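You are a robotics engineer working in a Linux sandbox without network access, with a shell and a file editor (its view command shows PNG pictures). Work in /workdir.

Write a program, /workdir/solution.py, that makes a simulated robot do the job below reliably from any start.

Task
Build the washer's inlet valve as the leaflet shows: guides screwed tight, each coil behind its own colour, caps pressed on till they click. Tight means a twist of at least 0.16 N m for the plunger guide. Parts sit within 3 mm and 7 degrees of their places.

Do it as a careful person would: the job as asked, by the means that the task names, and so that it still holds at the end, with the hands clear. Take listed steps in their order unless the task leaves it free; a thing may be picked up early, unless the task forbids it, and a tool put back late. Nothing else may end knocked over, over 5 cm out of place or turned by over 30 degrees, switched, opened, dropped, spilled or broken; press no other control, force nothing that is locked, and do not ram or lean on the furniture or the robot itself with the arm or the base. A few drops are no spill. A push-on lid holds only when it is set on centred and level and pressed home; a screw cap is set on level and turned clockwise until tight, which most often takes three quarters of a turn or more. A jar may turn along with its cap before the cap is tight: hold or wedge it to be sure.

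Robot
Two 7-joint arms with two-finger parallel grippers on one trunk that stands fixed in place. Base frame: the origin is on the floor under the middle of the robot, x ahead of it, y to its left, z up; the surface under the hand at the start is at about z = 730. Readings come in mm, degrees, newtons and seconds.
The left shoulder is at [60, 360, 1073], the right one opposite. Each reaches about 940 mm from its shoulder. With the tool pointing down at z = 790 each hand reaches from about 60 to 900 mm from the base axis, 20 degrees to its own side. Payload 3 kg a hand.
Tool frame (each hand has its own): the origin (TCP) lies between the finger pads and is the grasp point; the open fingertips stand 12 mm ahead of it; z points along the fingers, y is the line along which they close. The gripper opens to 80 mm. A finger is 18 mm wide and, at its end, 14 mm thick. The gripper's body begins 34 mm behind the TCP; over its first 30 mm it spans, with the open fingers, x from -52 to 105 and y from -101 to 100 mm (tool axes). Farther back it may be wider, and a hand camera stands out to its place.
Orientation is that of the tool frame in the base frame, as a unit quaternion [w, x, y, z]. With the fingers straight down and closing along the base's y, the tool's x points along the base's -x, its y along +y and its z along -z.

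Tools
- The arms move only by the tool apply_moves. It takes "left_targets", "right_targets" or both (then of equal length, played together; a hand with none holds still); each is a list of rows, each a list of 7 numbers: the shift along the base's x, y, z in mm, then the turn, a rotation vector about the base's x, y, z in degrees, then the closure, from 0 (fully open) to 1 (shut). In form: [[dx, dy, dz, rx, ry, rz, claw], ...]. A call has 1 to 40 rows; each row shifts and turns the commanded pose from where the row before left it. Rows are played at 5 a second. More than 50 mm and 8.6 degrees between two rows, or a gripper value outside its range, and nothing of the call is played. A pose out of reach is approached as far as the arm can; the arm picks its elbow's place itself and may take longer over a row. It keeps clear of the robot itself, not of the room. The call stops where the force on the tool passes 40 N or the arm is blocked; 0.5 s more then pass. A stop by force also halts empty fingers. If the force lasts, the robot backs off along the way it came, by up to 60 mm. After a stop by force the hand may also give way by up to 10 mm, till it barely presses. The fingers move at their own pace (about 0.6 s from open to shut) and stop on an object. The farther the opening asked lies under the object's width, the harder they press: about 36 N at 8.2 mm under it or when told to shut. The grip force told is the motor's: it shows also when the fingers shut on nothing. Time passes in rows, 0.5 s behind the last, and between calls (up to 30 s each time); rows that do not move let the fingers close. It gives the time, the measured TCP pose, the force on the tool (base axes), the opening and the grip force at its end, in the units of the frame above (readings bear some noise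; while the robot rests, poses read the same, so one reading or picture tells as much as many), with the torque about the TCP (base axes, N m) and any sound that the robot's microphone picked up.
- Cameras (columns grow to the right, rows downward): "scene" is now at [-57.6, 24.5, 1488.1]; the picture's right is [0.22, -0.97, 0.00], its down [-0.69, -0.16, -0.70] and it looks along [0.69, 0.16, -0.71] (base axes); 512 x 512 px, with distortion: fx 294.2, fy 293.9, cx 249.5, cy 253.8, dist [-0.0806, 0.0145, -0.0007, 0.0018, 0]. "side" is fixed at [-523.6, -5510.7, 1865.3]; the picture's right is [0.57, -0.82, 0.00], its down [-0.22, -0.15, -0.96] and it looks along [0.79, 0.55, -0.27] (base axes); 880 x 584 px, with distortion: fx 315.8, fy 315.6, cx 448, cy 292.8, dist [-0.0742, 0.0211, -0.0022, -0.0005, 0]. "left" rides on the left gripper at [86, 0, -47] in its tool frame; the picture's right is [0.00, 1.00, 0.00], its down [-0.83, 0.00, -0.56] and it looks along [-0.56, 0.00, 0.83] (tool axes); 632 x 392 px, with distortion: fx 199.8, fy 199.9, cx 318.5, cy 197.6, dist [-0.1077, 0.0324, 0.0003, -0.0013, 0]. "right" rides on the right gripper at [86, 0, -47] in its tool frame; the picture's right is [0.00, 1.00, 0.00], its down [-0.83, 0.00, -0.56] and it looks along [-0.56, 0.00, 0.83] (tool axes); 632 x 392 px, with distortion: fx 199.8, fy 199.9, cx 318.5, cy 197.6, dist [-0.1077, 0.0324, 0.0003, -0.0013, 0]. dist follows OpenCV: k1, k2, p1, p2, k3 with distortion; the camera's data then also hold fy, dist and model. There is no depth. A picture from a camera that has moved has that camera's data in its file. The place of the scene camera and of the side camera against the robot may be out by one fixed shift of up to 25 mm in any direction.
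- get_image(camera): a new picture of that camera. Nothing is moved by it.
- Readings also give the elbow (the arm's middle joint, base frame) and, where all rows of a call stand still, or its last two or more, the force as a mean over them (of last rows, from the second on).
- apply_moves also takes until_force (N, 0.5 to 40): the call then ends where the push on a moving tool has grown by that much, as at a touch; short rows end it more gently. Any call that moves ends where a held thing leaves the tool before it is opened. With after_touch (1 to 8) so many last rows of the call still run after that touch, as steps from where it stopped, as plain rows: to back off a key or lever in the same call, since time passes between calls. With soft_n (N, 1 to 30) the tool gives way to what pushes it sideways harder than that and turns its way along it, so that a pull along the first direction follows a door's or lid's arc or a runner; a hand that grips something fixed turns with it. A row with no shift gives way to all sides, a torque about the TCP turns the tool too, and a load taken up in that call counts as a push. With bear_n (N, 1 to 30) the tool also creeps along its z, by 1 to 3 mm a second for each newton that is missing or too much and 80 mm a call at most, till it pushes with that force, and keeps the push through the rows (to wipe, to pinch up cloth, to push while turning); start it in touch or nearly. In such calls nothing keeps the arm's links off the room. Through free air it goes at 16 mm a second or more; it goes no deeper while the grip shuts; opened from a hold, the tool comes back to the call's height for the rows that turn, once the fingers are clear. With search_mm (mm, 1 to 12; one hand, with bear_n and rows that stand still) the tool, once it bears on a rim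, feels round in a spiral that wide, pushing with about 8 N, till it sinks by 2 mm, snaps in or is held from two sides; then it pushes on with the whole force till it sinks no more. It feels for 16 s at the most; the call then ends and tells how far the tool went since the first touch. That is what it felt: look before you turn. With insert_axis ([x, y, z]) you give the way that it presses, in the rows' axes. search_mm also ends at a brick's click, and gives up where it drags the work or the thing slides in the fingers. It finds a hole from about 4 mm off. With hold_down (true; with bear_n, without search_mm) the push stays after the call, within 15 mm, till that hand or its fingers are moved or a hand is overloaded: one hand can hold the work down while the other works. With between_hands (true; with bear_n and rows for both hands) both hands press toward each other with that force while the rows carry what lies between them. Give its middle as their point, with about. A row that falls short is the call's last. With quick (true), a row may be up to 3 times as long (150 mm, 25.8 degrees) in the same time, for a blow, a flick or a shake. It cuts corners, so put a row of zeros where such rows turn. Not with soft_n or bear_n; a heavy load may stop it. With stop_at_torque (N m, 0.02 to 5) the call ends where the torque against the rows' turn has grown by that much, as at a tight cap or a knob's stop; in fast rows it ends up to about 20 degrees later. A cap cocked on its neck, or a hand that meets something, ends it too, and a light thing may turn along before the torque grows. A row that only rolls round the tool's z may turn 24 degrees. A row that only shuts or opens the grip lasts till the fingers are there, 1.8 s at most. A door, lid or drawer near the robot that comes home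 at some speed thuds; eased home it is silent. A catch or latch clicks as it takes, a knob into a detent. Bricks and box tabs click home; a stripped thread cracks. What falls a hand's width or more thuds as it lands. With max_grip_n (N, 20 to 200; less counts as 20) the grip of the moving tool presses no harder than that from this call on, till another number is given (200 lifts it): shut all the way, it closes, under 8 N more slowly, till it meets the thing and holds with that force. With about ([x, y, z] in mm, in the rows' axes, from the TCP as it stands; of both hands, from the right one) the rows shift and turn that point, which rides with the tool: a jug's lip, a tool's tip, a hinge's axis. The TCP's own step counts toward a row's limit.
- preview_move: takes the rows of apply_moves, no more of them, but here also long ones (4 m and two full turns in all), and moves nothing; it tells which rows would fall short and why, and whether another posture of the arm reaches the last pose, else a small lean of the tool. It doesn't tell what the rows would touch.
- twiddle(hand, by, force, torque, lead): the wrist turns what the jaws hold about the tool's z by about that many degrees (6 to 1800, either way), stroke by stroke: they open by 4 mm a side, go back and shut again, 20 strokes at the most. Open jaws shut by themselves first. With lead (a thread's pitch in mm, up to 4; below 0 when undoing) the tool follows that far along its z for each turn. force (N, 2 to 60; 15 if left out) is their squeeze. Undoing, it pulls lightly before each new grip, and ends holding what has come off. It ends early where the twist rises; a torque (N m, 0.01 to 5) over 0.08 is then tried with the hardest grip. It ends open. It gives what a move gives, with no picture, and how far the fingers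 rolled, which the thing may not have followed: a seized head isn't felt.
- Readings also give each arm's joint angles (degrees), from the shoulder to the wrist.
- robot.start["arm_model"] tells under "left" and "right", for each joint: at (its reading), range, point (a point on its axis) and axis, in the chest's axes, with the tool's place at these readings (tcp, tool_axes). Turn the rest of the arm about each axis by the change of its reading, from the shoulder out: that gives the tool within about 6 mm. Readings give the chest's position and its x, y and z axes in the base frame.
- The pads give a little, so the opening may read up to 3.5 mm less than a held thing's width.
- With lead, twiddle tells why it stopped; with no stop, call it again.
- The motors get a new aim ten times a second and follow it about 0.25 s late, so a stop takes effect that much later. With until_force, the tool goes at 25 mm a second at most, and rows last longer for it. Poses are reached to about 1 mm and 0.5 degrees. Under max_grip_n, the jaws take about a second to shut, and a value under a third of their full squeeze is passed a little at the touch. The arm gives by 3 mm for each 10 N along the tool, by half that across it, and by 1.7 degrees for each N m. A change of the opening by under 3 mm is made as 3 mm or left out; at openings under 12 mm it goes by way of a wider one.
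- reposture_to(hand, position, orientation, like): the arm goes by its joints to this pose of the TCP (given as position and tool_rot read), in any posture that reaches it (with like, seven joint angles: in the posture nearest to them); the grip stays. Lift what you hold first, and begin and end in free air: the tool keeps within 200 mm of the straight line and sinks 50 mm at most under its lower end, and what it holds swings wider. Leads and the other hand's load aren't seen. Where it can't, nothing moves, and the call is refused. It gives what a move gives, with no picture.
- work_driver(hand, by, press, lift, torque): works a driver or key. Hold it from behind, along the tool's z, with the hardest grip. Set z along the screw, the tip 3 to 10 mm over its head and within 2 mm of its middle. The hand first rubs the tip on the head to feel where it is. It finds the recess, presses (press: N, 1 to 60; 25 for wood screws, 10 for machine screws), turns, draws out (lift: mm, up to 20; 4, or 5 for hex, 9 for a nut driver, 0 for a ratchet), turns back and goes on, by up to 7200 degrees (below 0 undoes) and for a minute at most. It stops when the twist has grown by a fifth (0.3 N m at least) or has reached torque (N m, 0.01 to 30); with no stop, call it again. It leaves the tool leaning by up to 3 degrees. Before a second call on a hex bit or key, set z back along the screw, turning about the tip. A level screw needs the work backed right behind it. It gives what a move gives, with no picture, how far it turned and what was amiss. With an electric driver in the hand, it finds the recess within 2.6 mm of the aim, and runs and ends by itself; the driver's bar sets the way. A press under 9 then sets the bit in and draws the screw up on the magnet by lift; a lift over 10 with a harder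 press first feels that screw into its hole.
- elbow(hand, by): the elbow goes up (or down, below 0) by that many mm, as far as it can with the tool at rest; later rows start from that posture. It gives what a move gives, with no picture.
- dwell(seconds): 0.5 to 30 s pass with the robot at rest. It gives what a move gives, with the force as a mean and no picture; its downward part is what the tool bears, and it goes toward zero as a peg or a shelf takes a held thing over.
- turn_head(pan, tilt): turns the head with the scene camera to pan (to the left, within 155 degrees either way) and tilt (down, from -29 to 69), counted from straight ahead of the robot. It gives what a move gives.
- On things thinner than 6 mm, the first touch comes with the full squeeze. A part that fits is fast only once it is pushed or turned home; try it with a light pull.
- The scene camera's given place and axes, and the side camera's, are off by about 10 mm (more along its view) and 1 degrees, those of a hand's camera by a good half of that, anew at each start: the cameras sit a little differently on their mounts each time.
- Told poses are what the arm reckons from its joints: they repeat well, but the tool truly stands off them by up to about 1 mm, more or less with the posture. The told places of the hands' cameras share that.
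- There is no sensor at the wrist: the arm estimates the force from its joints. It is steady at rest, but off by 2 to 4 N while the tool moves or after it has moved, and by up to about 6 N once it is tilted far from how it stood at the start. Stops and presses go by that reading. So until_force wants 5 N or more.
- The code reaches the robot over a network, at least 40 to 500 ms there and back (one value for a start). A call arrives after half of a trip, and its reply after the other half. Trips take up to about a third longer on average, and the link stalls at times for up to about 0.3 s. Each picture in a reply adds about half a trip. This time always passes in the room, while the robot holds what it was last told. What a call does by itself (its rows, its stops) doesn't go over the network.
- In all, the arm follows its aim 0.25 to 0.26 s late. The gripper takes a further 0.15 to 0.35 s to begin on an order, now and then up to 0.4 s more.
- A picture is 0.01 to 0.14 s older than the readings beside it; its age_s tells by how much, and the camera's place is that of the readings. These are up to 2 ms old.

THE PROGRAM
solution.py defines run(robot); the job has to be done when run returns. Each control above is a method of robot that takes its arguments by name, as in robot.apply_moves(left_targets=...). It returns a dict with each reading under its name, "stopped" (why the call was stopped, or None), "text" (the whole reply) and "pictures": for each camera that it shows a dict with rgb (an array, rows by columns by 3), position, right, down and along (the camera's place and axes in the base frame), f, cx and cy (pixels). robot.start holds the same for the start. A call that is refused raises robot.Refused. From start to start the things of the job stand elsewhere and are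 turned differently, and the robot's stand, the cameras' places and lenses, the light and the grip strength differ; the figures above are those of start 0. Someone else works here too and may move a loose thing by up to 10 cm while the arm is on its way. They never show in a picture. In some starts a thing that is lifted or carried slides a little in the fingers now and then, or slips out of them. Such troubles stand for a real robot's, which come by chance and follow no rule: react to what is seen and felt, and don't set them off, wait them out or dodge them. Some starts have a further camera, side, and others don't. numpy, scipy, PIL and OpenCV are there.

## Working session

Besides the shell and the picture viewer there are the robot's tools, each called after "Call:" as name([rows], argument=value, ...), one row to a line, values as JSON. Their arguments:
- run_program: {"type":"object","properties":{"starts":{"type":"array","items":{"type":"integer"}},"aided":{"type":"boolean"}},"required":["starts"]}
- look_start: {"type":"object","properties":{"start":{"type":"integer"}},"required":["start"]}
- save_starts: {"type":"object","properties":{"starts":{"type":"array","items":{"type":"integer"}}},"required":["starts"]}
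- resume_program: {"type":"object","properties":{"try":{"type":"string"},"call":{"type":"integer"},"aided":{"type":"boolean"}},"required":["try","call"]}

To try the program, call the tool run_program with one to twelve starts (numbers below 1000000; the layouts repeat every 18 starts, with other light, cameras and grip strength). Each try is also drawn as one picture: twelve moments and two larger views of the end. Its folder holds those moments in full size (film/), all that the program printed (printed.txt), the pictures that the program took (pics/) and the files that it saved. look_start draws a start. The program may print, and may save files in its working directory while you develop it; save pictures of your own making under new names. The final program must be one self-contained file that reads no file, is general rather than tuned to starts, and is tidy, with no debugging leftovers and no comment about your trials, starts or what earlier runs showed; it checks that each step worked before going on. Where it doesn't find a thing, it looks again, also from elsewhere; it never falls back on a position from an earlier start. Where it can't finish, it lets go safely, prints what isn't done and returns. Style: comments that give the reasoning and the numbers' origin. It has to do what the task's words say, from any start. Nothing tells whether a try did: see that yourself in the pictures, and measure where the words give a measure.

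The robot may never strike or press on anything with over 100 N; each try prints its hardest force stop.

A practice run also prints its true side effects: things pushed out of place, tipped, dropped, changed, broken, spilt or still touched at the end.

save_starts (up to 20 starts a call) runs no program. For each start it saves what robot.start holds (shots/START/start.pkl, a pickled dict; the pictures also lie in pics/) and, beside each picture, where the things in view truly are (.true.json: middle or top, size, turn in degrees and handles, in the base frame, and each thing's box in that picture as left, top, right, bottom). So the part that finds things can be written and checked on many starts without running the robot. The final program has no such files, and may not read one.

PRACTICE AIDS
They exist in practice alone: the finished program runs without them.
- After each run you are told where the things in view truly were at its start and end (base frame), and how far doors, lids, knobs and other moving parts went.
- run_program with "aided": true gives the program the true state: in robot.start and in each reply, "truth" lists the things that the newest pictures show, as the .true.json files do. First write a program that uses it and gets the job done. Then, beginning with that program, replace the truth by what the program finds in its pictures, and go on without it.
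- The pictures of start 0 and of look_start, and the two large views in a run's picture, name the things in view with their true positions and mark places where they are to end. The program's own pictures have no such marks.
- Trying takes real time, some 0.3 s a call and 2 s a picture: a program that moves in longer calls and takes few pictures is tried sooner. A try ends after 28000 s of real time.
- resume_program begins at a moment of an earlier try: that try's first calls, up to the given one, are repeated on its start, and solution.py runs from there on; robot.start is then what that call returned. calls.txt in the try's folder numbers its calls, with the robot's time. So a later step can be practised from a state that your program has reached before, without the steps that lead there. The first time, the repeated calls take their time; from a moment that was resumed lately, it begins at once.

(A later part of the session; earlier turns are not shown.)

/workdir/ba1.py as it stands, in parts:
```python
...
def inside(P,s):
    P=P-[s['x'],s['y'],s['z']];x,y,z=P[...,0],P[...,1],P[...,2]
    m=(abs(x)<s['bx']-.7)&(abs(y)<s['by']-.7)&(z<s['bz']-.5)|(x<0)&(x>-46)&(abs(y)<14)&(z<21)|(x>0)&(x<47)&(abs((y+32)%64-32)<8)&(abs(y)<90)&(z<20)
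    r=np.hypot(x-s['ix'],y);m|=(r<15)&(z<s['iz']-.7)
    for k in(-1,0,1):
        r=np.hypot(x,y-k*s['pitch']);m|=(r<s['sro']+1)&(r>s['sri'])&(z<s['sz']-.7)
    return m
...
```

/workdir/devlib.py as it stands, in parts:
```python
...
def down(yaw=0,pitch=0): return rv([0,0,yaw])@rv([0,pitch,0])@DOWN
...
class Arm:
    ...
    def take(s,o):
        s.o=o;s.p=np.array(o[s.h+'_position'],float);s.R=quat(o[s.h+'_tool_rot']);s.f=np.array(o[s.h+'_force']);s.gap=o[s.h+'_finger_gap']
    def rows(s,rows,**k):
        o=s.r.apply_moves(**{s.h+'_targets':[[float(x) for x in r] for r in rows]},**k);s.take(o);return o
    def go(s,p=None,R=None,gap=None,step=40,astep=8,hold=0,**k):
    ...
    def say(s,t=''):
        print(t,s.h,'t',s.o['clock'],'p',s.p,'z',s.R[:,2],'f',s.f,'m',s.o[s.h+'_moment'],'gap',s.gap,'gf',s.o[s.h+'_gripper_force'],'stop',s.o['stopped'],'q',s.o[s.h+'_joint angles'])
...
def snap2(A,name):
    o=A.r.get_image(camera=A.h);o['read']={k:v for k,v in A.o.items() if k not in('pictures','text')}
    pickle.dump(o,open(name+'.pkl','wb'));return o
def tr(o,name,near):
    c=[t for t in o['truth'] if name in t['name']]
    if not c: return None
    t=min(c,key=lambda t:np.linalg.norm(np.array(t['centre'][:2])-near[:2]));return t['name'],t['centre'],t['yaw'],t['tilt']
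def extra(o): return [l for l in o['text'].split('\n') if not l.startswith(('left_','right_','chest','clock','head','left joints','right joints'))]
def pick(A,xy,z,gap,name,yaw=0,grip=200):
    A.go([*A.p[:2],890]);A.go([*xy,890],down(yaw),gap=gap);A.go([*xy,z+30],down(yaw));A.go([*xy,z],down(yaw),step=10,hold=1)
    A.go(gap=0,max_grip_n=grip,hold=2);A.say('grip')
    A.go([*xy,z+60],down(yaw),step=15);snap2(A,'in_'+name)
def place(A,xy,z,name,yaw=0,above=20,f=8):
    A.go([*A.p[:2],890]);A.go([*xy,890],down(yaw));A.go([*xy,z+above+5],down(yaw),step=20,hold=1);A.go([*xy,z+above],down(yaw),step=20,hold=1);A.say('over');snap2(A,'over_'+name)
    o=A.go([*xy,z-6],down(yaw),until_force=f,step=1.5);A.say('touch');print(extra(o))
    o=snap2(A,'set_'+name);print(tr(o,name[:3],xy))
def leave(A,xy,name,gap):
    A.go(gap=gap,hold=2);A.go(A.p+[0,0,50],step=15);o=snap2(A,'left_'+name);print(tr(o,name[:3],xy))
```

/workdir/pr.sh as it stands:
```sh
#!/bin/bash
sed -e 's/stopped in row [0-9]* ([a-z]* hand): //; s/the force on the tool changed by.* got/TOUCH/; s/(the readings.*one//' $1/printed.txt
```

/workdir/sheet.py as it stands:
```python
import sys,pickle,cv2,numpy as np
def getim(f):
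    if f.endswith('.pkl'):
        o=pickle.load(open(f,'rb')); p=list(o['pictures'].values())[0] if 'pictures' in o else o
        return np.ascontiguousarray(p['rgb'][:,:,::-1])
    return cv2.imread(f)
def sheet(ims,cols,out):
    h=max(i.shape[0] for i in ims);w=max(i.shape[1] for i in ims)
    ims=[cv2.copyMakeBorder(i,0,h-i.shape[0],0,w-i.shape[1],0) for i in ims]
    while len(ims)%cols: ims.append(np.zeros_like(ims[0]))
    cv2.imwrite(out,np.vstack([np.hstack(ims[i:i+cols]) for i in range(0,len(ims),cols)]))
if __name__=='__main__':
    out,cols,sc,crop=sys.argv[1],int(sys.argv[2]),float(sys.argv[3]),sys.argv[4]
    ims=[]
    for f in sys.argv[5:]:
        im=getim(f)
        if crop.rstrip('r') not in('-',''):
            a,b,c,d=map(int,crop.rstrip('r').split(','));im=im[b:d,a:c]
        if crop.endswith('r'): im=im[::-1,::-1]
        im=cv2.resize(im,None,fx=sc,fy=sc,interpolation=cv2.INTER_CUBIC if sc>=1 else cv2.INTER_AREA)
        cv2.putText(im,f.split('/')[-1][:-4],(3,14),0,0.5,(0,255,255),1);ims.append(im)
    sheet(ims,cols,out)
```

Call:
resume_program(try="runs/008_start16", call=61, aided=true)

```text
start 16: the program ran to its end; ended at 272 s after 75 calls; force stops 7, the hardest at 58 N; side effects: none; picture: runs/009_start16/film.png
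truly, at the start (base frame, mm): diaphragm middle [370.0, 306.0, 751.0], turned 86.0 degrees; plunger middle [498.0, 359.0, 758.0], turned 75.0 degrees; red coil middle [600.0, -251.0, 753.0], turned -83.0 degrees; diaphragm middle [442.0, 8.0, 751.0], turned 169.0 degrees; plunger middle [339.0, -106.0, 748.0], turned 131.0 degrees; blue coil middle [413.0, -140.0, 753.0], turned -90.0 degrees; diaphragm middle [427.0, 348.0, 751.0], turned 53.0 degrees; plunger middle [667.0, -55.0, 758.0], turned 27.0 degrees; yellow coil middle [588.0, -150.0, 753.0], turned -90.0 degrees; inlet filter middle [371.0, 66.0, 762.0], turned -167.0 degrees; plunger guide middle [590.0, 200.0, 771.0], turned -90.0 degrees; coil cap middle [495.0, -130.0, 746.0], turned -90.0 degrees; plunger guide middle [605.0, 280.0, 771.0], turned -90.0 degrees; coil cap middle [490.0, -207.0, 746.0], turned -10.0 degrees; plunger guide middle [500.0, 268.0, 760.0], turned -143.0 degrees; coil cap middle [495.0, -254.0, 746.0], turned -90.0 degrees
truly, at the end (base frame, mm): red coil middle [706.0, -43.0, 751.0], turned -2.0 degrees; diaphragm middle [442.0, 8.0, 751.0], turned 169.0 degrees; blue coil middle [412.0, -140.0, 753.0], turned -90.0 degrees; diaphragm middle [427.0, 348.0, 751.0], turned 53.0 degrees; plunger middle [704.0, -86.0, 735.0], turned -21.0 degrees; yellow coil middle [587.0, -150.0, 753.0], turned -90.0 degrees; inlet filter middle [533.0, 31.0, 776.0], turned -167.0 degrees; plunger guide middle [590.0, 200.0, 771.0], turned -90.0 degrees; coil cap middle [610.0, 175.0, 752.0], turned 127.0 degrees; plunger guide middle [591.0, 95.0, 801.0], turned -83.0 degrees; coil cap middle [490.0, -207.0, 746.0], turned -10.0 degrees; plunger guide middle [520.0, 241.0, 760.0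], turned -53.0 degrees; coil cap middle [495.0, -254.0, 746.0], turned -90.0 degrees; valve body middle [565.0, 30.0, 761.0], turned -90.0 degrees; valve kit board middle [520.0, 30.0, 741.0], turned -90.0 degrees; leaflet middle [820.0, 52.0, 863.0], turned -93.0 degrees
6, 0.08] gap 23.1 gf 19.9 stop None q [43.8, 36.9, -5.7, 100.1, 9.8, 38.1, 30.9]
['stops so far: 6, the hardest at 58 N'] ('coil cap', [592.0, 71.0, 845.0], -89.0, 6)
 right t 231.0 p [593.1  71.2 847. ] z [ 0.05  0.11 -0.99] f [-2.6 -4.8 15.4] m [0.98, -0.76, 0.1] gap 23.1 gf 20.0 stop None q [43.5, 37.6, -5.3, 100.5, 10.2, 36.0, 30.5]
['stops so far: 6, the hardest at 58 N'] ('coil cap', [594.0, 72.0, 838.0], -89.0, 7)
 right t 233.3 p [594.2  72.2 843.1] z [ 0.06  0.12 -0.99] f [-3.9 -7.1 24.6] m [1.12, -0.69, 0.0] gap 23.1 gf 20.5 stop None q [43.2, 38.1, -5.0, 100.6, 10.5, 34.7, 30.1]
['stops so far: 6, the hardest at 58 N'] ('coil cap', [595.0, 73.0, 835.0], -88.0, 8)
('coil cap', [610.0, 175.0, 752.0], 127.0, 90)
grip right t 244.6 p [372.   66.5 782.2] z [ 0.  0. -1.] f [-0.3  1.8 -0.6] m [-0.14, -0.09, 0.09] gap 12.3 gf 20.5 stop None q [58.0, 27.8, -3.6, 130.2, 4.6, 22.1, 50.7]
over right t 252.3 p [531.7  30.  832.1] z [ 0.  0. -1.] f [-0.3  1.  -0.2] m [-0.14, -0.21, -0.02] gap 12.3 gf 20.0 stop None q [47.9, 31.1, -8.4, 113.3, 7.4, 36.1, 34.4]
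touch right t 258.8 p [532.7  30.7 799.2] z [ 0. -0. -1.] f [ 1.2  0.7 -4.1] m [-0.05, -0.07, 0.08] gap 12.3 gf 20.5 stop stopped in row 26 (right hand): the force on the tool changed by as much as was asked; the commanded pose now lies on the row's line, as far along as the tool got q [47.3, 35.2, -7.6, 112.4, 8.1, 32.9, 34.4]
['stops so far: 7, the hardest at 58 N', "stopped in row 26 (right hand): the force on the tool changed by as much as was asked; the commanded pose now lies on the row's line, as far along as the tool got"]
('inlet filter', [532.0, 30.0, 779.0], -167.0, 2)
 right t 261.6 p [533.8  31.  796. ] z [ 0.01  0.   -1.  ] f [-0.4 -1.   8.6] m [-0.08, -0.09, 0.04] gap 12.3 gf 19.9 stop None q [47.1, 35.7, -7.4, 112.2, 8.2, 32.2, 34.2]
['stops so far: 7, the hardest at 58 N'] ('inlet filter', [533.0, 31.0, 776.0], -167.0, 1)
 right t 263.9 p [534.3  31.  794.5] z [ 0.01  0.01 -1.  ] f [-3.1 -3.7 17.8] m [-0.09, -0.07, 0.0] gap 12.3 gf 19.8 stop None q [47.0, 35.9, -7.4, 112.2, 8.2, 31.9, 34.2]
['stops so far: 7, the hardest at 58 N'] ('inlet filter', [533.0, 31.0, 776.0], -167.0, 0)
 right t 266.3 p [534.3  31.  794.4] z [ 0.01  0.   -1.  ] f [-6.4 -6.3 26.7] m [-0.21, 0.03, 0.03] gap 12.3 gf 20.1 stop None q [47.1, 36.0, -7.5, 112.0, 8.1, 32.1, 34.3]
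['stops so far: 7, the hardest at 58 N'] ('inlet filter', [533.0, 31.0, 776.0], -167.0, 0)
('inlet filter', [533.0, 31.0, 776.0], -167.0, 0)
```

```bash
cd /workdir; ./pr.sh runs/009_* | sed 's/ q \[.*//' | head -26
```

```text
0 [0.0, -0.18, 0.18] -98.6 ('plunger guide', [591.0, 94.0, 801.0], -83.0, 0) ['left hand out of reach, approached as far as the arm can: row 1 (row 1: joint 7 at its end (1 is at the shoulder); short by 0.0 mm and 3.0 degrees)']
1 [0.01, -0.18, 0.19] -98.6 ('plunger guide', [591.0, 94.0, 801.0], -83.0, 0) ['left hand out of reach, approached as far as the arm can: row 1 (row 1: joint 7 at its end (1 is at the shoulder); short by 0.0 mm and 3.0 degrees)']
2 [0.01, -0.19, 0.2] -98.6 ('plunger guide', [591.0, 94.0, 801.0], -83.0, 0) ['left hand out of reach, approached as far as the arm can: row 1 (row 1: joint 7 at its end (1 is at the shoulder); short by 0.0 mm and 3.0 degrees)']
3 [0.0, -0.19, 0.17] -98.6 ('plunger guide', [591.0, 94.0, 801.0], -83.0, 0) ['left hand out of reach, approached as far as the arm can: row 1 (row 1: joint 7 at its end (1 is at the shoulder); short by 0.0 mm and 3.0 degrees)']
4 [0.01, -0.21, 0.19] -98.6 ('plunger guide', [591.0, 94.0, 801.0], -83.0, 0) ['left hand out of reach, approached as far as the arm can: row 1 (row 1: joint 7 at its end (1 is at the shoulder); short by 0.0 mm and 3.0 degrees)']
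5 [-0.01, -0.22, 0.19] -98.6 ('plunger guide', [591.0, 94.0, 801.0], -83.0, 0) ['left hand out of reach, approached as far as the arm can: row 1 (row 1: joint 7 at its end (1 is at the shoulder); short by 0.0 mm and 3.0 degrees)']
6 [-0.03, -0.18, 0.17] -98.6 ('plunger guide', [591.0, 94.0, 801.0], -83.0, 0) ['left hand out of reach, approached as far as the arm can: row 1 (row 1: joint 7 at its end (1 is at the shoulder); short by 0.0 mm and 3.0 degrees)']
7 [-0.03, -0.18, 0.19] -98.6 ('plunger guide', [591.0, 94.0, 801.0], -83.0, 0) ['left hand out of reach, approached as far as the arm can: row 1 (row 1: joint 7 at its end (1 is at the shoulder); short by 0.0 mm and 3.0 degrees)']
8 [-0.01, -0.18, 0.19] -98.6 ('plunger guide', [591.0, 94.0, 801.0], -83.0, 0) ['left hand out of reach, approached as far as the arm can: row 1 (row 1: joint 7 at its end (1 is at the shoulder); short by 0.0 mm and 3.0 degrees)']
9 [-0.01, -0.21, 0.18] -98.6 ('plunger guide', [591.0, 94.0, 801.0], -83.0, 0) ['left hand out of reach, approached as far as the arm can: row 1 (row 1: joint 7 at its end (1 is at the shoulder); short by 0.0 mm and 3.0 degrees)']
[-0.01, -0.18, 0.21] ('plunger guide', [591.0, 94.0, 801.0], -83.0, 0)
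grip right t 192.5 p [ 597.3 -250.6  762. ] z [ 0.    0.01 -1.  ] f [-0.3  0.  -0.6] m [0.1, -0.06, -0.01] gap 35.8 gf 20.2 stop None
over right t 201.1 p [607.  -44.6 878.8] z [ 0.    0.2  -0.98] f [-0.9  1.5 -2.9] m [-0.04, -0.21, -0.05] gap 35.8 gf 20.5 stop the force on the tool passed its limit at 58 N 
touch right t 203.8 p [607.8 -43.7 878.9] z [ 0.01  0.2  -0.98] f [-1.5 -1.7 -2.2] m [0.2, -0.11, -0.12] gap 35.8 gf 20.0 stop TOUCH
['stops so far: 3, the hardest at 58 N', "TOUCH"]
('red coil', [611.0, -42.0, 870.0], -90.0, 11)
('red coil', [706.0, -43.0, 751.0], -2.0, 88)
grip right t 215.3 p [ 494.6 -130.4  755.2] z [-0. -0. -1.] f [-0.9  0.6 -1. ] m [0.0, -0.26, 0.23] gap 23.1 gf 20.0 stop None
over right t 223.6 p [589.4  67.3 868.2] z [ 0.04  0.09 -0.99] f [-1.9 -3.3 -0.2] m [0.33, -0.22, 0.15] gap 23.1 gf 19.8 stop the force on the tool passed its limit at 48 N 
touch right t 225.8 p [589.8  68.7 866.4] z [ 0.04  0.09 -0.99] f [-0.7 -0.2 -1.2] m [0.09, -0.26, 0.06] gap 23.1 gf 20.3 stop TOUCH
['stops so far: 6, the hardest at 58 N', "TOUCH"]
('coil cap', [591.0, 69.0, 857.0], -88.0, 6)
 right t 228.6 p [591.4  70.3 854.2] z [ 0.04  0.09 -0.99] f [-1.2 -5.2  6.5] m [0.74, -0.36, 0.08] gap 23.1 gf 19.9 stop None
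['stops so far: 6, the hardest at 58 N'] ('coil cap', [592.0, 71.0, 845.0], -89.0, 6)
 right t 231.0 p [593.1  71.2 847. ] z [ 0.05  0.11 -0.99] f [-2.6 -4.8 15.4] m [0.98, -0.76, 0.1] gap 23.1 gf 20.0 stop None
['stops so far: 6, the hardest at 58 N'] ('coil cap', [594.0, 72.0, 838.0], -89.0, 7)
```

```bash
cd /workdir; ls runs/009_start16/film; python3 sheet.py tmp/a.png 4 0.95 - runs/009_start16/film/0[2-9]*.png
```

```text
00_0s.png
01_12s.png
02_31s.png
03_43s.png
04_55s.png
05_72s.png
06_131s.png
07_165s.png
08_184s.png
09_206s.png
10_241s.png
11_272s.png
```

View /workdir/tmp/a.png

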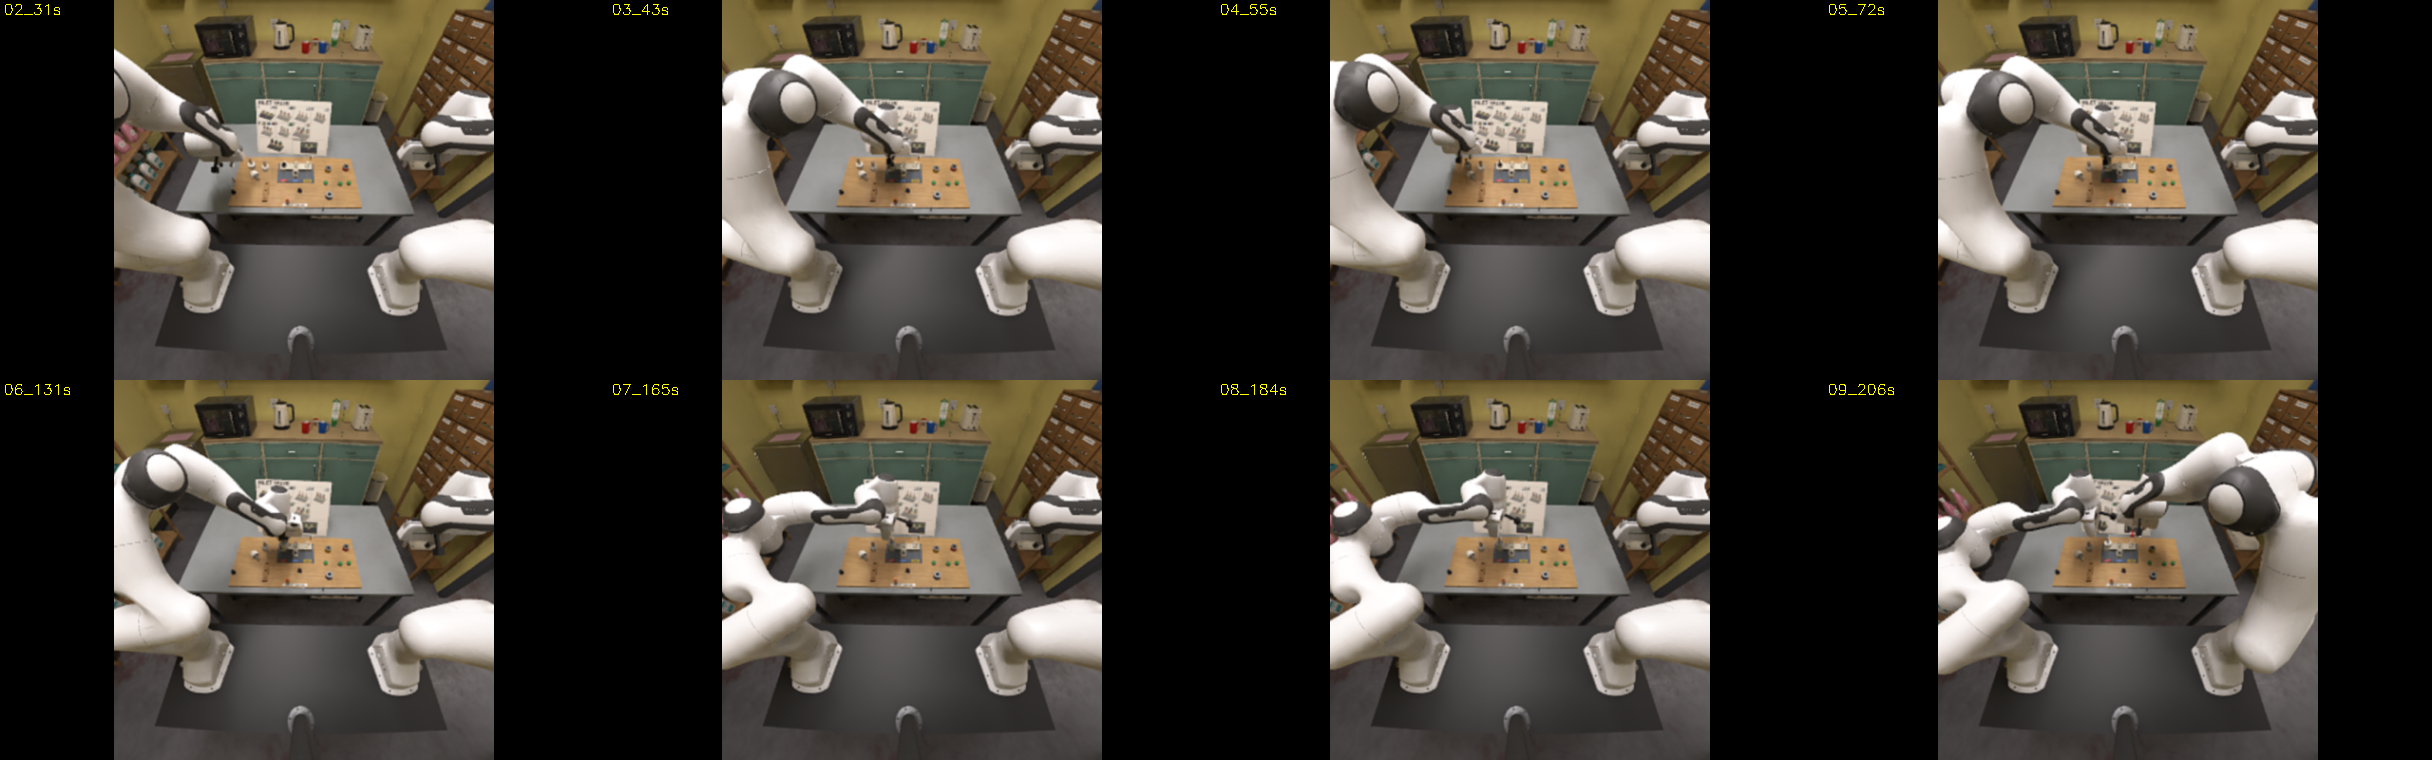

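```bash
cd /workdir; cat > body.py <<'EOF'
def run(robot):
    L=Arm(robot,'left');R=Arm(robot,'right');L.claw=1-30/80
    B=np.array([590.5,30.]);S=B+[0,64]
    L.go([*S,872],down(-90));L.go(R=down(0));L.say();L.take(robot.elbow(hand='left',by=100));L.say();L.go([*S,822],down(0),step=10,hold=1);L.go(gap=0,hold=3);snap2(L,'a');
    for k in range(10):
        o=L.rows([[0,0,0,0,0,-3,1]]+[[0,0,0,0,0,0,1]]*2);print(k,o['left_moment'],np.degrees(np.arctan2(L.R[1,0],L.R[0,0])).round(1),tr(o,'guide',S),extra(o))
    L.go(gap=30,hold=3);print(L.o['left_moment'],tr(L.o,'guide',S));L.go([*S,890]);L.go([400,500,1000],down());L.say()
    pick(R,(597.5,-251),762,56,'coil',yaw=7);place(R,S,822,'coil',above=40);leave(R,S,'coil',56)
    pick(R,(495,-130),755,44,'cap');place(R,S,840,'cap',above=16);
    for k in range(3):
        o=R.rows([[0,0,0,0,0,0,1]]*8,bear_n=10+8*k);R.say();print(extra(o),tr(o,'cap',S))
    leave(R,S,'cap',44)
EOF
cat devlib.py body.py > solution.py
```

```text
(no output)
```

Call:
resume_program(try="runs/008_start16", call=61, aided=true)

```text
start 16: the program ran to its end; ended at 254 s after 56 calls; force stops 0; side effects: none; picture: runs/010_start16/film.png
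truly, at the start (base frame, mm): diaphragm middle [370.0, 306.0, 751.0], turned 86.0 degrees; plunger middle [498.0, 359.0, 758.0], turned 75.0 degrees; red coil middle [600.0, -251.0, 753.0], turned -83.0 degrees; diaphragm middle [442.0, 8.0, 751.0], turned 169.0 degrees; plunger middle [339.0, -106.0, 748.0], turned 131.0 degrees; blue coil middle [413.0, -140.0, 753.0], turned -90.0 degrees; diaphragm middle [427.0, 348.0, 751.0], turned 53.0 degrees; plunger middle [667.0, -55.0, 758.0], turned 27.0 degrees; yellow coil middle [588.0, -150.0, 753.0], turned -90.0 degrees; inlet filter middle [371.0, 66.0, 762.0], turned -167.0 degrees; plunger guide middle [590.0, 200.0, 771.0], turned -90.0 degrees; coil cap middle [495.0, -130.0, 746.0], turned -90.0 degrees; plunger guide middle [605.0, 280.0, 771.0], turned -90.0 degrees; coil cap middle [490.0, -207.0, 746.0], turned -10.0 degrees; plunger guide middle [500.0, 268.0, 760.0], turned -143.0 degrees; coil cap middle [495.0, -254.0, 746.0], turned -90.0 degrees
truly, at the end (base frame, mm): red coil middle [594.0, 94.0, 810.0], turned -90.0 degrees; diaphragm middle [442.0, 8.0, 751.0], turned 169.0 degrees; blue coil middle [412.0, -140.0, 753.0], turned -90.0 degrees; diaphragm middle [427.0, 348.0, 751.0], turned 53.0 degrees; plunger middle [667.0, -55.0, 758.0], turned 27.0 degrees; yellow coil middle [587.0, -150.0, 753.0], turned -90.0 degrees; inlet filter middle [371.0, 66.0, 762.0], turned -167.0 degrees; plunger guide middle [590.0, 200.0, 771.0], turned -90.0 degrees; coil cap middle [591.0, 95.0, 830.0], turned -90.0 degrees; plunger guide middle [591.0, 95.0, 801.0], turned -85.0 degrees; coil cap middle [490.0, -207.0, 746.0], turned -10.0 degrees; plunger guide middle [520.0, 241.0, 760.0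], turned -53.0 degrees; coil cap middle [495.0, -254.0, 746.0], turned -90.0 degrees; valve body middle [565.0, 30.0, 761.0], turned -90.0 degrees; valve kit board middle [520.0, 30.0, 741.0], turned -90.0 degrees; leaflet middle [817.0, 52.0, 863.0], turned -93.0 degrees
[-0.2  0.8 -1.1] m [-0.08, -0.05, 0.02] gap 35.8 gf 19.7 stop None q [25.9, 33.7, -12.5, 124.9, 18.0, 22.9, -8.2]
over right t 209.8 p [590.1  94.3 862.5] z [ 0.01 -0.   -1.  ] f [-0.4  1.9 -0.7] m [-0.17, -0.18, 0.07] gap 35.8 gf 20.1 stop None q [49.5, 40.7, -10.6, 91.1, 9.0, 48.8, 35.6]
touch right t 217.7 p [590.6  93.8 819.2] z [-0.  0. -1.] f [-0.2  1.2 -0.5] m [-0.09, -0.13, 0.18] gap 35.8 gf 20.1 stop stopped in row 32 (right hand): the force on the tool changed by as much as was asked; the commanded pose now lies on the row's line, as far along as the tool got q [49.7, 45.4, -10.9, 90.1, 11.0, 45.7, 34.4]
["stopped in row 32 (right hand): the force on the tool changed by as much as was asked; the commanded pose now lies on the row's line, as far along as the tool got"]
('red coil', [594.0, 94.0, 810.0], -90.0, 0)
('red coil', [594.0, 94.0, 810.0], -90.0, 0)
grip right t 229.8 p [ 495.1 -129.9  755.3] z [ 0. -0. -1.] f [-0.1  0.8 -0.9] m [0.12, -0.07, 0.1] gap 23.1 gf 20.0 stop None q [40.6, 29.2, -10.0, 135.7, 17.4, 16.0, 15.3]
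over right t 237.8 p [590.2  94.2 856.4] z [-0.   -0.01 -1.  ] f [-1.   1.4 -0.6] m [-0.09, -0.16, 0.08] gap 23.1 gf 20.3 stop None q [50.3, 41.7, -11.6, 90.5, 9.9, 49.1, 35.2]
touch right t 242.1 p [591.2  94.9 840.2] z [ 0.01 -0.   -1.  ] f [-0.8  1.6  0. ] m [-0.16, -0.2, 0.1] gap 23.1 gf 20.5 stop stopped in row 15 (right hand): the force on the tool changed by as much as was asked; the commanded pose now lies on the row's line, as far along as the tool got q [50.1, 43.2, -11.2, 90.7, 9.9, 46.8, 34.9]
["stopped in row 15 (right hand): the force on the tool changed by as much as was asked; the commanded pose now lies on the row's line, as far along as the tool got"]
('coil cap', [591.0, 95.0, 831.0], -90.0, 1)
 right t 244.8 p [591.4  94.9 839.9] z [ 0.01  0.   -1.  ] f [-2.8 -1.7 11. ] m [-0.25, -0.2, 0.03] gap 23.1 gf 20.2 stop None q [49.8, 43.3, -11.0, 90.5, 10.1, 46.9, 34.7]
[] ('coil cap', [591.0, 95.0, 831.0], -90.0, 0)
 right t 247.2 p [591.5  94.9 839.8] z [ 0.01  0.   -1.  ] f [-4.9 -2.  17.5] m [-0.24, -0.18, 0.02] gap 23.1 gf 19.8 stop None q [49.8, 43.2, -10.9, 90.7, 10.1, 46.6, 34.6]
[] ('coil cap', [591.0, 95.0, 831.0], -90.0, 0)
 right t 249.5 p [591.   94.6 838.6] z [ 0.01  0.   -1.  ] f [-9.9 -6.9 25.7] m [-0.31, -0.33, -0.04] gap 23.1 gf 20.1 stop None q [49.8, 43.3, -11.0, 90.7, 10.0, 46.5, 34.8]
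['heard: snap'] ('coil cap', [591.0, 95.0, 830.0], -90.0, 0)
('coil cap', [591.0, 95.0, 830.0], -90.0, 0)
```

```bash
cd /workdir; ./pr.sh runs/010_* | head -18
```

```text
 left t 166.0 p [590.1  93.8 872.3] z [-0.01  0.   -1.  ] f [-2.2  0.3  2.5] m [0.02, -0.23, 0.13] gap 30.7 gf 0.0 stop None q [15.8, 24.2, 11.0, 117.7, -6.9, 39.0, 30.9]
 left t 167.1 p [590.1  93.8 872.2] z [-0.01  0.   -1.  ] f [-2.3  0.3  2.5] m [-0.01, -0.25, 0.14] gap 30.7 gf 0.1 stop None q [15.8, 24.2, 11.0, 117.7, -6.9, 39.0, 30.7]
0 [0.06, 0.05, 0.28] 177.6 ('plunger guide', [591.0, 94.0, 801.0], -83.0, 0) []
1 [0.1, -0.1, 0.42] 174.6 ('plunger guide', [591.0, 94.0, 801.0], -84.0, 0) []
2 [-0.06, 0.03, 0.42] 171.9 ('plunger guide', [591.0, 94.0, 801.0], -85.0, 0) []
3 [0.27, 0.09, 0.4] 168.7 ('plunger guide', [591.0, 94.0, 801.0], -85.0, 0) []
4 [0.1, 0.11, 0.37] 165.6 ('plunger guide', [591.0, 94.0, 801.0], -85.0, 0) []
5 [0.1, 0.25, 0.28] 162.6 ('plunger guide', [591.0, 94.0, 801.0], -85.0, 0) []
6 [-0.08, 0.2, 0.29] 159.3 ('plunger guide', [591.0, 94.0, 801.0], -85.0, 0) []
7 [0.07, -0.13, 0.35] 156.3 ('plunger guide', [591.0, 94.0, 801.0], -85.0, 0) []
8 [0.22, 0.12, 0.33] 153.5 ('plunger guide', [591.0, 94.0, 801.0], -85.0, 0) []
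9 [0.18, 0.06, 0.36] 150.7 ('plunger guide', [591.0, 94.0, 801.0], -85.0, 0) []
[0.16, 0.07, 0.19] ('plunger guide', [591.0, 94.0, 801.0], -85.0, 0)
 left t 192.5 p [401.3 498.8 999.7] z [ 0.  0. -1.] f [-1.9  0.2  0.5] m [0.04, -0.07, 0.14] gap 29.6 gf 0.1 stop None q [-18.9, -26.3, -3.3, 156.8, -1.9, 49.2, -20.6]
grip right t 201.2 p [ 597.1 -251.5  762. ] z [ 0.  0. -1.] f [-0.2  0.8 -1.1] m [-0.08, -0.05, 0.02] gap 35.8 gf 19.7 stop None q [25.9, 33.7, -12.5, 124.9, 18.0, 22.9, -8.2]
over right t 209.8 p [590.1  94.3 862.5] z [ 0.01 -0.   -1.  ] f [-0.4  1.9 -0.7] m [-0.17, -0.18, 0.07] gap 35.8 gf 20.1 stop None q [49.5, 40.7, -10.6, 91.1, 9.0, 48.8, 35.6]
touch right t 217.7 p [590.6  93.8 819.2] z [-0.  0. -1.] f [-0.2  1.2 -0.5] m [-0.09, -0.13, 0.18] gap 35.8 gf 20.1 stop TOUCH q [49.7, 45.4, -10.9, 90.1, 11.0, 45.7, 34.4]
["TOUCH"]
```

```bash
cd /workdir; cat > body.py <<'EOF'
def run(robot):
    L=Arm(robot,'left');R=Arm(robot,'right');L.claw=1-56/80
    B=np.array([590.5,30.]);S=B+[0,64]
    L.go([*S,872],down(-90),hold=3);L.go([*S,810],down(-90),step=10,hold=1);L.go([*S,785],down(-90),step=1,until_force=8);L.say('palm')
    L.go([*S,800],down(-90),hold=1);L.go(gap=0,hold=3);snap2(L,'a');L.say()
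    for k in range(24):
        o=L.rows([[0,0,0,0,0,-1.5,1]]+[[0,0,0,0,0,0,1]]*2);print(k,o['left_moment'],o['left_force'],np.degrees(np.arctan2(L.R[1,0],L.R[0,0])).round(1),tr(o,'guide',S)[1:3],tr(o,'body',S),extra(o))
    L.go(gap=56,hold=3);print(L.o['left_moment'],tr(L.o,'guide',S));L.go([*S,890]);
EOF
cat devlib.py body.py > solution.py
```

```text
(no output)
```

Call:
resume_program(try="runs/008_start16", call=61, aided=true)

```text
start 16: the program ran to its end; ended at 210 s after 32 calls; force stops 0; side effects: none; picture: runs/011_start16/film.png
truly, at the start (base frame, mm): diaphragm middle [370.0, 306.0, 751.0], turned 86.0 degrees; plunger middle [498.0, 359.0, 758.0], turned 75.0 degrees; red coil middle [600.0, -251.0, 753.0], turned -83.0 degrees; diaphragm middle [442.0, 8.0, 751.0], turned 169.0 degrees; plunger middle [339.0, -106.0, 748.0], turned 131.0 degrees; blue coil middle [413.0, -140.0, 753.0], turned -90.0 degrees; diaphragm middle [427.0, 348.0, 751.0], turned 53.0 degrees; plunger middle [667.0, -55.0, 758.0], turned 27.0 degrees; yellow coil middle [588.0, -150.0, 753.0], turned -90.0 degrees; inlet filter middle [371.0, 66.0, 762.0], turned -167.0 degrees; plunger guide middle [590.0, 200.0, 771.0], turned -90.0 degrees; coil cap middle [495.0, -130.0, 746.0], turned -90.0 degrees; plunger guide middle [605.0, 280.0, 771.0], turned -90.0 degrees; coil cap middle [490.0, -207.0, 746.0], turned -10.0 degrees; plunger guide middle [500.0, 268.0, 760.0], turned -143.0 degrees; coil cap middle [495.0, -254.0, 746.0], turned -90.0 degrees
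truly, at the end (base frame, mm): red coil middle [600.0, -251.0, 753.0], turned -83.0 degrees; diaphragm middle [442.0, 8.0, 751.0], turned 169.0 degrees; plunger middle [339.0, -106.0, 748.0], turned 131.0 degrees; blue coil middle [412.0, -140.0, 753.0], turned -90.0 degrees; diaphragm middle [427.0, 348.0, 751.0], turned 53.0 degrees; plunger middle [667.0, -55.0, 758.0], turned 27.0 degrees; yellow coil middle [587.0, -150.0, 753.0], turned -90.0 degrees; inlet filter middle [371.0, 66.0, 762.0], turned -167.0 degrees; plunger guide middle [590.0, 200.0, 771.0], turned -90.0 degrees; coil cap middle [495.0, -130.0, 746.0], turned -90.0 degrees; plunger guide middle [590.0, 94.0, 801.0], turned -91.0 degrees; coil cap middle [490.0, -207.0, 746.0], turned -10.0 degrees; plunger guide middle [520.0, 241.0, 760.0], turned -53.0 degrees; coil cap middle [495.0, -254.0, 746.0], turned -90.0 degrees; valve body middle [565.0, 30.0, 761.0], turned -90.0 degrees; valve kit board middle [520.0, 30.0, 741.0], turned -90.0 degrees
], -83.0) ('valve body', [565.0, 30.0, 761.0], -90.0, 0) []
5 [0.01, -0.14, 0.46] [-2.4, -0.3, 0.4] 81.5 ([590.0, 94.0, 801.0], -84.0) ('valve body', [565.0, 30.0, 761.0], -90.0, 0) []
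6 [-0.1, -0.02, 0.4] [-0.8, 0.9, 0.5] 79.9 ([590.0, 94.0, 801.0], -86.0) ('valve body', [565.0, 30.0, 761.0], -90.0, 0) []
7 [-0.02, -0.19, 0.4] [-2.4, 0.4, 0.7] 78.2 ([590.0, 94.0, 801.0], -87.0) ('valve body', [565.0, 30.0, 761.0], -90.0, 0) []
8 [0.05, -0.24, 0.44] [-2.9, 0.0, 0.5] 76.9 ([590.0, 94.0, 801.0], -89.0) ('valve body', [565.0, 30.0, 761.0], -90.0, 0) []
9 [0.18, -0.26, 0.43] [-3.1, -1.1, 1.6] 75.3 ([590.0, 94.0, 801.0], -90.0) ('valve body', [565.0, 30.0, 761.0], -90.0, 0) []
10 [0.13, -0.11, 0.56] [-2.0, -0.8, 1.5] 74.2 ([591.0, 94.0, 801.0], -91.0) ('valve body', [565.0, 30.0, 761.0], -90.0, 0) []
11 [0.1, -0.15, 0.58] [-2.1, -0.6, 0.7] 72.9 ([591.0, 94.0, 801.0], -91.0) ('valve body', [565.0, 30.0, 761.0], -90.0, 0) []
12 [0.26, -0.1, 0.54] [-1.8, -1.9, 2.1] 71.0 ([591.0, 94.0, 801.0], -91.0) ('valve body', [565.0, 30.0, 761.0], -90.0, 0) []
13 [0.11, -0.05, 0.57] [-1.3, -0.5, 0.8] 69.9 ([591.0, 94.0, 801.0], -91.0) ('valve body', [565.0, 30.0, 761.0], -90.0, 0) []
14 [0.1, -0.02, 0.6] [-1.3, -0.5, 1.7] 68.2 ([591.0, 94.0, 801.0], -91.0) ('valve body', [565.0, 30.0, 761.0], -90.0, 0) []
15 [0.15, -0.01, 0.59] [2.5, -0.8, 2.1] 66.3 ([591.0, 94.0, 801.0], -91.0) ('valve body', [565.0, 30.0, 761.0], -90.0, 0) []
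16 [0.05, -0.05, 0.56] [2.3, -0.1, 0.9] 65.1 ([590.0, 94.0, 801.0], -91.0) ('valve body', [565.0, 30.0, 761.0], -90.0, 0) []
17 [0.05, 0.01, 0.48] [2.5, 1.0, 1.7] 63.3 ([590.0, 94.0, 801.0], -91.0) ('valve body', [565.0, 30.0, 761.0], -90.0, 0) []
18 [0.12, 0.02, 0.46] [-0.4, 0.1, 0.9] 61.8 ([590.0, 94.0, 801.0], -91.0) ('valve body', [565.0, 30.0, 761.0], -90.0, 0) []
19 [-0.01, -0.18, 0.44] [-2.1, 1.3, 0.7] 60.2 ([590.0, 94.0, 801.0], -91.0) ('valve body', [565.0, 30.0, 761.0], -90.0, 0) []
20 [0.0, -0.04, 0.42] [-1.1, 0.9, 1.7] 59.1 ([590.0, 94.0, 801.0], -91.0) ('valve body', [565.0, 30.0, 761.0], -90.0, 0) []
21 [-0.06, -0.04, 0.43] [2.0, 0.3, -0.4] 57.4 ([590.0, 94.0, 801.0], -91.0) ('valve body', [565.0, 30.0, 761.0], -90.0, 0) []
22 [0.07, -0.11, 0.37] [1.6, -1.2, 2.2] 55.8 ([590.0, 94.0, 801.0], -91.0) ('valve body', [565.0, 30.0, 761.0], -90.0, 0) []
23 [-0.05, -0.2, 0.34] [1.0, 0.5, -0.8] 54.3 ([590.0, 94.0, 801.0], -91.0) ('valve body', [565.0, 30.0, 761.0], -90.0, 0) []
[0.01, -0.31, 0.17] ('plunger guide', [590.0, 94.0, 801.0], -91.0, 0)
```

```bash
cd /workdir; ./pr.sh runs/011_* | head -4
```

```text
palm left t 169.8 p [590.3  93.9 798. ] z [ 0. -0. -1.] f [-2.1  0.2  2.2] m [-0.04, -0.15, 0.1] gap 55.6 gf 0.0 stop TOUCH q [3.8, 35.3, 22.1, 116.1, -23.4, 32.8, -47.6]
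 left t 173.0 p [590.7  94.3 800.1] z [-0. -0. -1.] f [-1.1 -0.6  0.3] m [0.13, -0.06, 0.13] gap 39.3 gf 19.7 stop None q [3.7, 35.1, 22.3, 116.1, -23.4, 33.1, -48.0]
0 [-0.02, -0.06, 0.38] [-1.4, 0.6, 0.9] 88.5 ([590.0, 94.0, 801.0], -83.0) ('valve body', [565.0, 30.0, 761.0], -90.0, 0) []
1 [0.08, -0.12, 0.35] [-1.9, -0.4, 1.5] 87.2 ([590.0, 94.0, 801.0], -83.0) ('valve body', [565.0, 30.0, 761.0], -90.0, 0) []
```

```bash
cd /workdir; mkdir -p src
cat > src/a_geometry.py <<'EOF'
import cv2
import numpy as np
from scipy.spatial.transform import Rotation

UP = np.array([0.0, 0.0, 1.0])
FINGERS_DOWN = np.diag([-1.0, 1.0, -1.0])


def turn(x=0.0, y=0.0, z=0.0):
    """Matrix of a rotation vector in degrees."""
    return cv2.Rodrigues(np.radians([x, y, z]))[0]


def unit(v):
    return v / (np.linalg.norm(v, axis=-1, keepdims=True) + 1e-12)


def wrap(angle):
    return (angle + 180.0) % 360.0 - 180.0


def heading(v):
    return float(np.degrees(np.arctan2(v[1], v[0])))


def axes_along(axis):
    """Axes whose z is the given one, reached from upright by the shortest turn."""
    tip = np.degrees(np.arccos(np.clip(axis[2], -1, 1)))
    return turn(*(tip * turn(z=heading(axis))[:, 1]))


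class Solid:
    """A box (three half sizes) or a cylinder along its z (radius, half height)."""

    def __init__(self, centre, half, axes=np.eye(3)):
        self.centre, self.half, self.axes = np.array(centre, float), np.array(half, float), axes

    def moved(self, origin, axes):
        return Solid(origin + axes @ self.centre, self.half, axes @ self.axes)

    def distance(self, points):
        """Distance of points from the surface, below 0 inside."""
        p = np.abs((points - self.centre) @ self.axes)
        if len(self.half) == 2:
            p = np.stack([np.hypot(p[..., 0], p[..., 1]), p[..., 2]], -1)
        p = p - self.half
        return np.linalg.norm(np.maximum(p, 0), axis=-1) + np.minimum(p.max(-1), 0)

    def hides(self, points, eye, shrink=0.3):
        """Whether the sight lines pass through it; shrunk, so that its own outline stays seen."""
        p, d = (points - self.centre) @ self.axes, (eye - points) @ self.axes + 1e-9
        half = self.half - shrink
        flat = slice(0, 3) if len(half) == 3 else slice(-1, None)
        a, b = (-half[flat] - p[:, flat]) / d[:, flat], (half[flat] - p[:, flat]) / d[:, flat]
        first = np.maximum(np.minimum(a, b).max(1), 0)
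        last = np.minimum(np.maximum(a, b).min(1), 1)
        if len(half) == 3:
            return first < last
        p, d = p[:, :2], d[:, :2]
        nearest = np.clip(-(p * d).sum(1) / (d * d).sum(1), first, last)
        return (first < last) & (np.linalg.norm(p + nearest[:, None] * d, axis=1) < half[0])


def box(x0, x1, y0, y1, z0, z1):
    low, high = np.array([x0, y0, z0], float), np.array([x1, y1, z1], float)
    return Solid((low + high) / 2, np.abs(high - low) / 2)


def cylinder(radius, z0, z1, x=0.0, y=0.0):
    return Solid((x, y, (z0 + z1) / 2), (radius, (z1 - z0) / 2))


def hidden(points, eye, solids):
    covered = np.zeros(len(points), bool)
    for solid in solids:
        covered |= solid.hides(points, eye)
    return covered


# An outline is an array of rows: a point on an edge, then the edge's direction there.

def line(a, b, step):
    a, b = np.array(a, float), np.array(b, float)
    n = max(2, int(np.linalg.norm(b - a) / step))
    share = (np.arange(n) + 0.8) / (n + 0.6)
    return np.c_[a + share[:, None] * (b - a), np.tile(unit(b - a), (n, 1))]


def ring(radius, z, step, x=0.0, y=0.0):
    t = np.linspace(0, 2 * np.pi, max(10, int(2 * np.pi * radius / step)), endpoint=False)
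    c, s = np.cos(t), np.sin(t)
    return np.c_[x + radius * c, y + radius * s, z + 0 * t, -s, c, 0 * t]


def rectangle(x0, x1, y0, y1, z, step):
    corners = [(x0, y0, z), (x1, y0, z), (x1, y1, z), (x0, y1, z)]
    return np.vstack([line(corners[i - 1], corners[i], step) for i in range(4)])


def placed(outline, origin, axes):
    return np.c_[origin + outline[:, :3] @ axes.T, outline[:, 3:] @ axes.T]
EOF
python3 sheet.py tmp/a.png 3 5 225,255,345,345 runs/005_start8/fing{50,25,0}.pkl runs/008_start16/{left_dia,in_plu}.pkl runs/010_start16/left_cap.pkl; python3 sheet.py tmp/b.png 4 4 258,160,378,340r runs/010_start16/{in_coil,in_cap,left_coil}.pkl runs/009_start16/in_fil.pkl; python3 - <<'EOF'
import cv2,numpy as np
a=cv2.imread('/workdir/tmp/a.png');b=cv2.imread('/workdir/tmp/b.png')
a=(255*(a/255.)**.6).astype(np.uint8)
cv2.imwrite('/workdir/tmp/a.png',np.vstack([cv2.copyMakeBorder(a,0,0,0,b.shape[1]-a.shape[1],0),b]))
EOF
```

```text
(no output)
```

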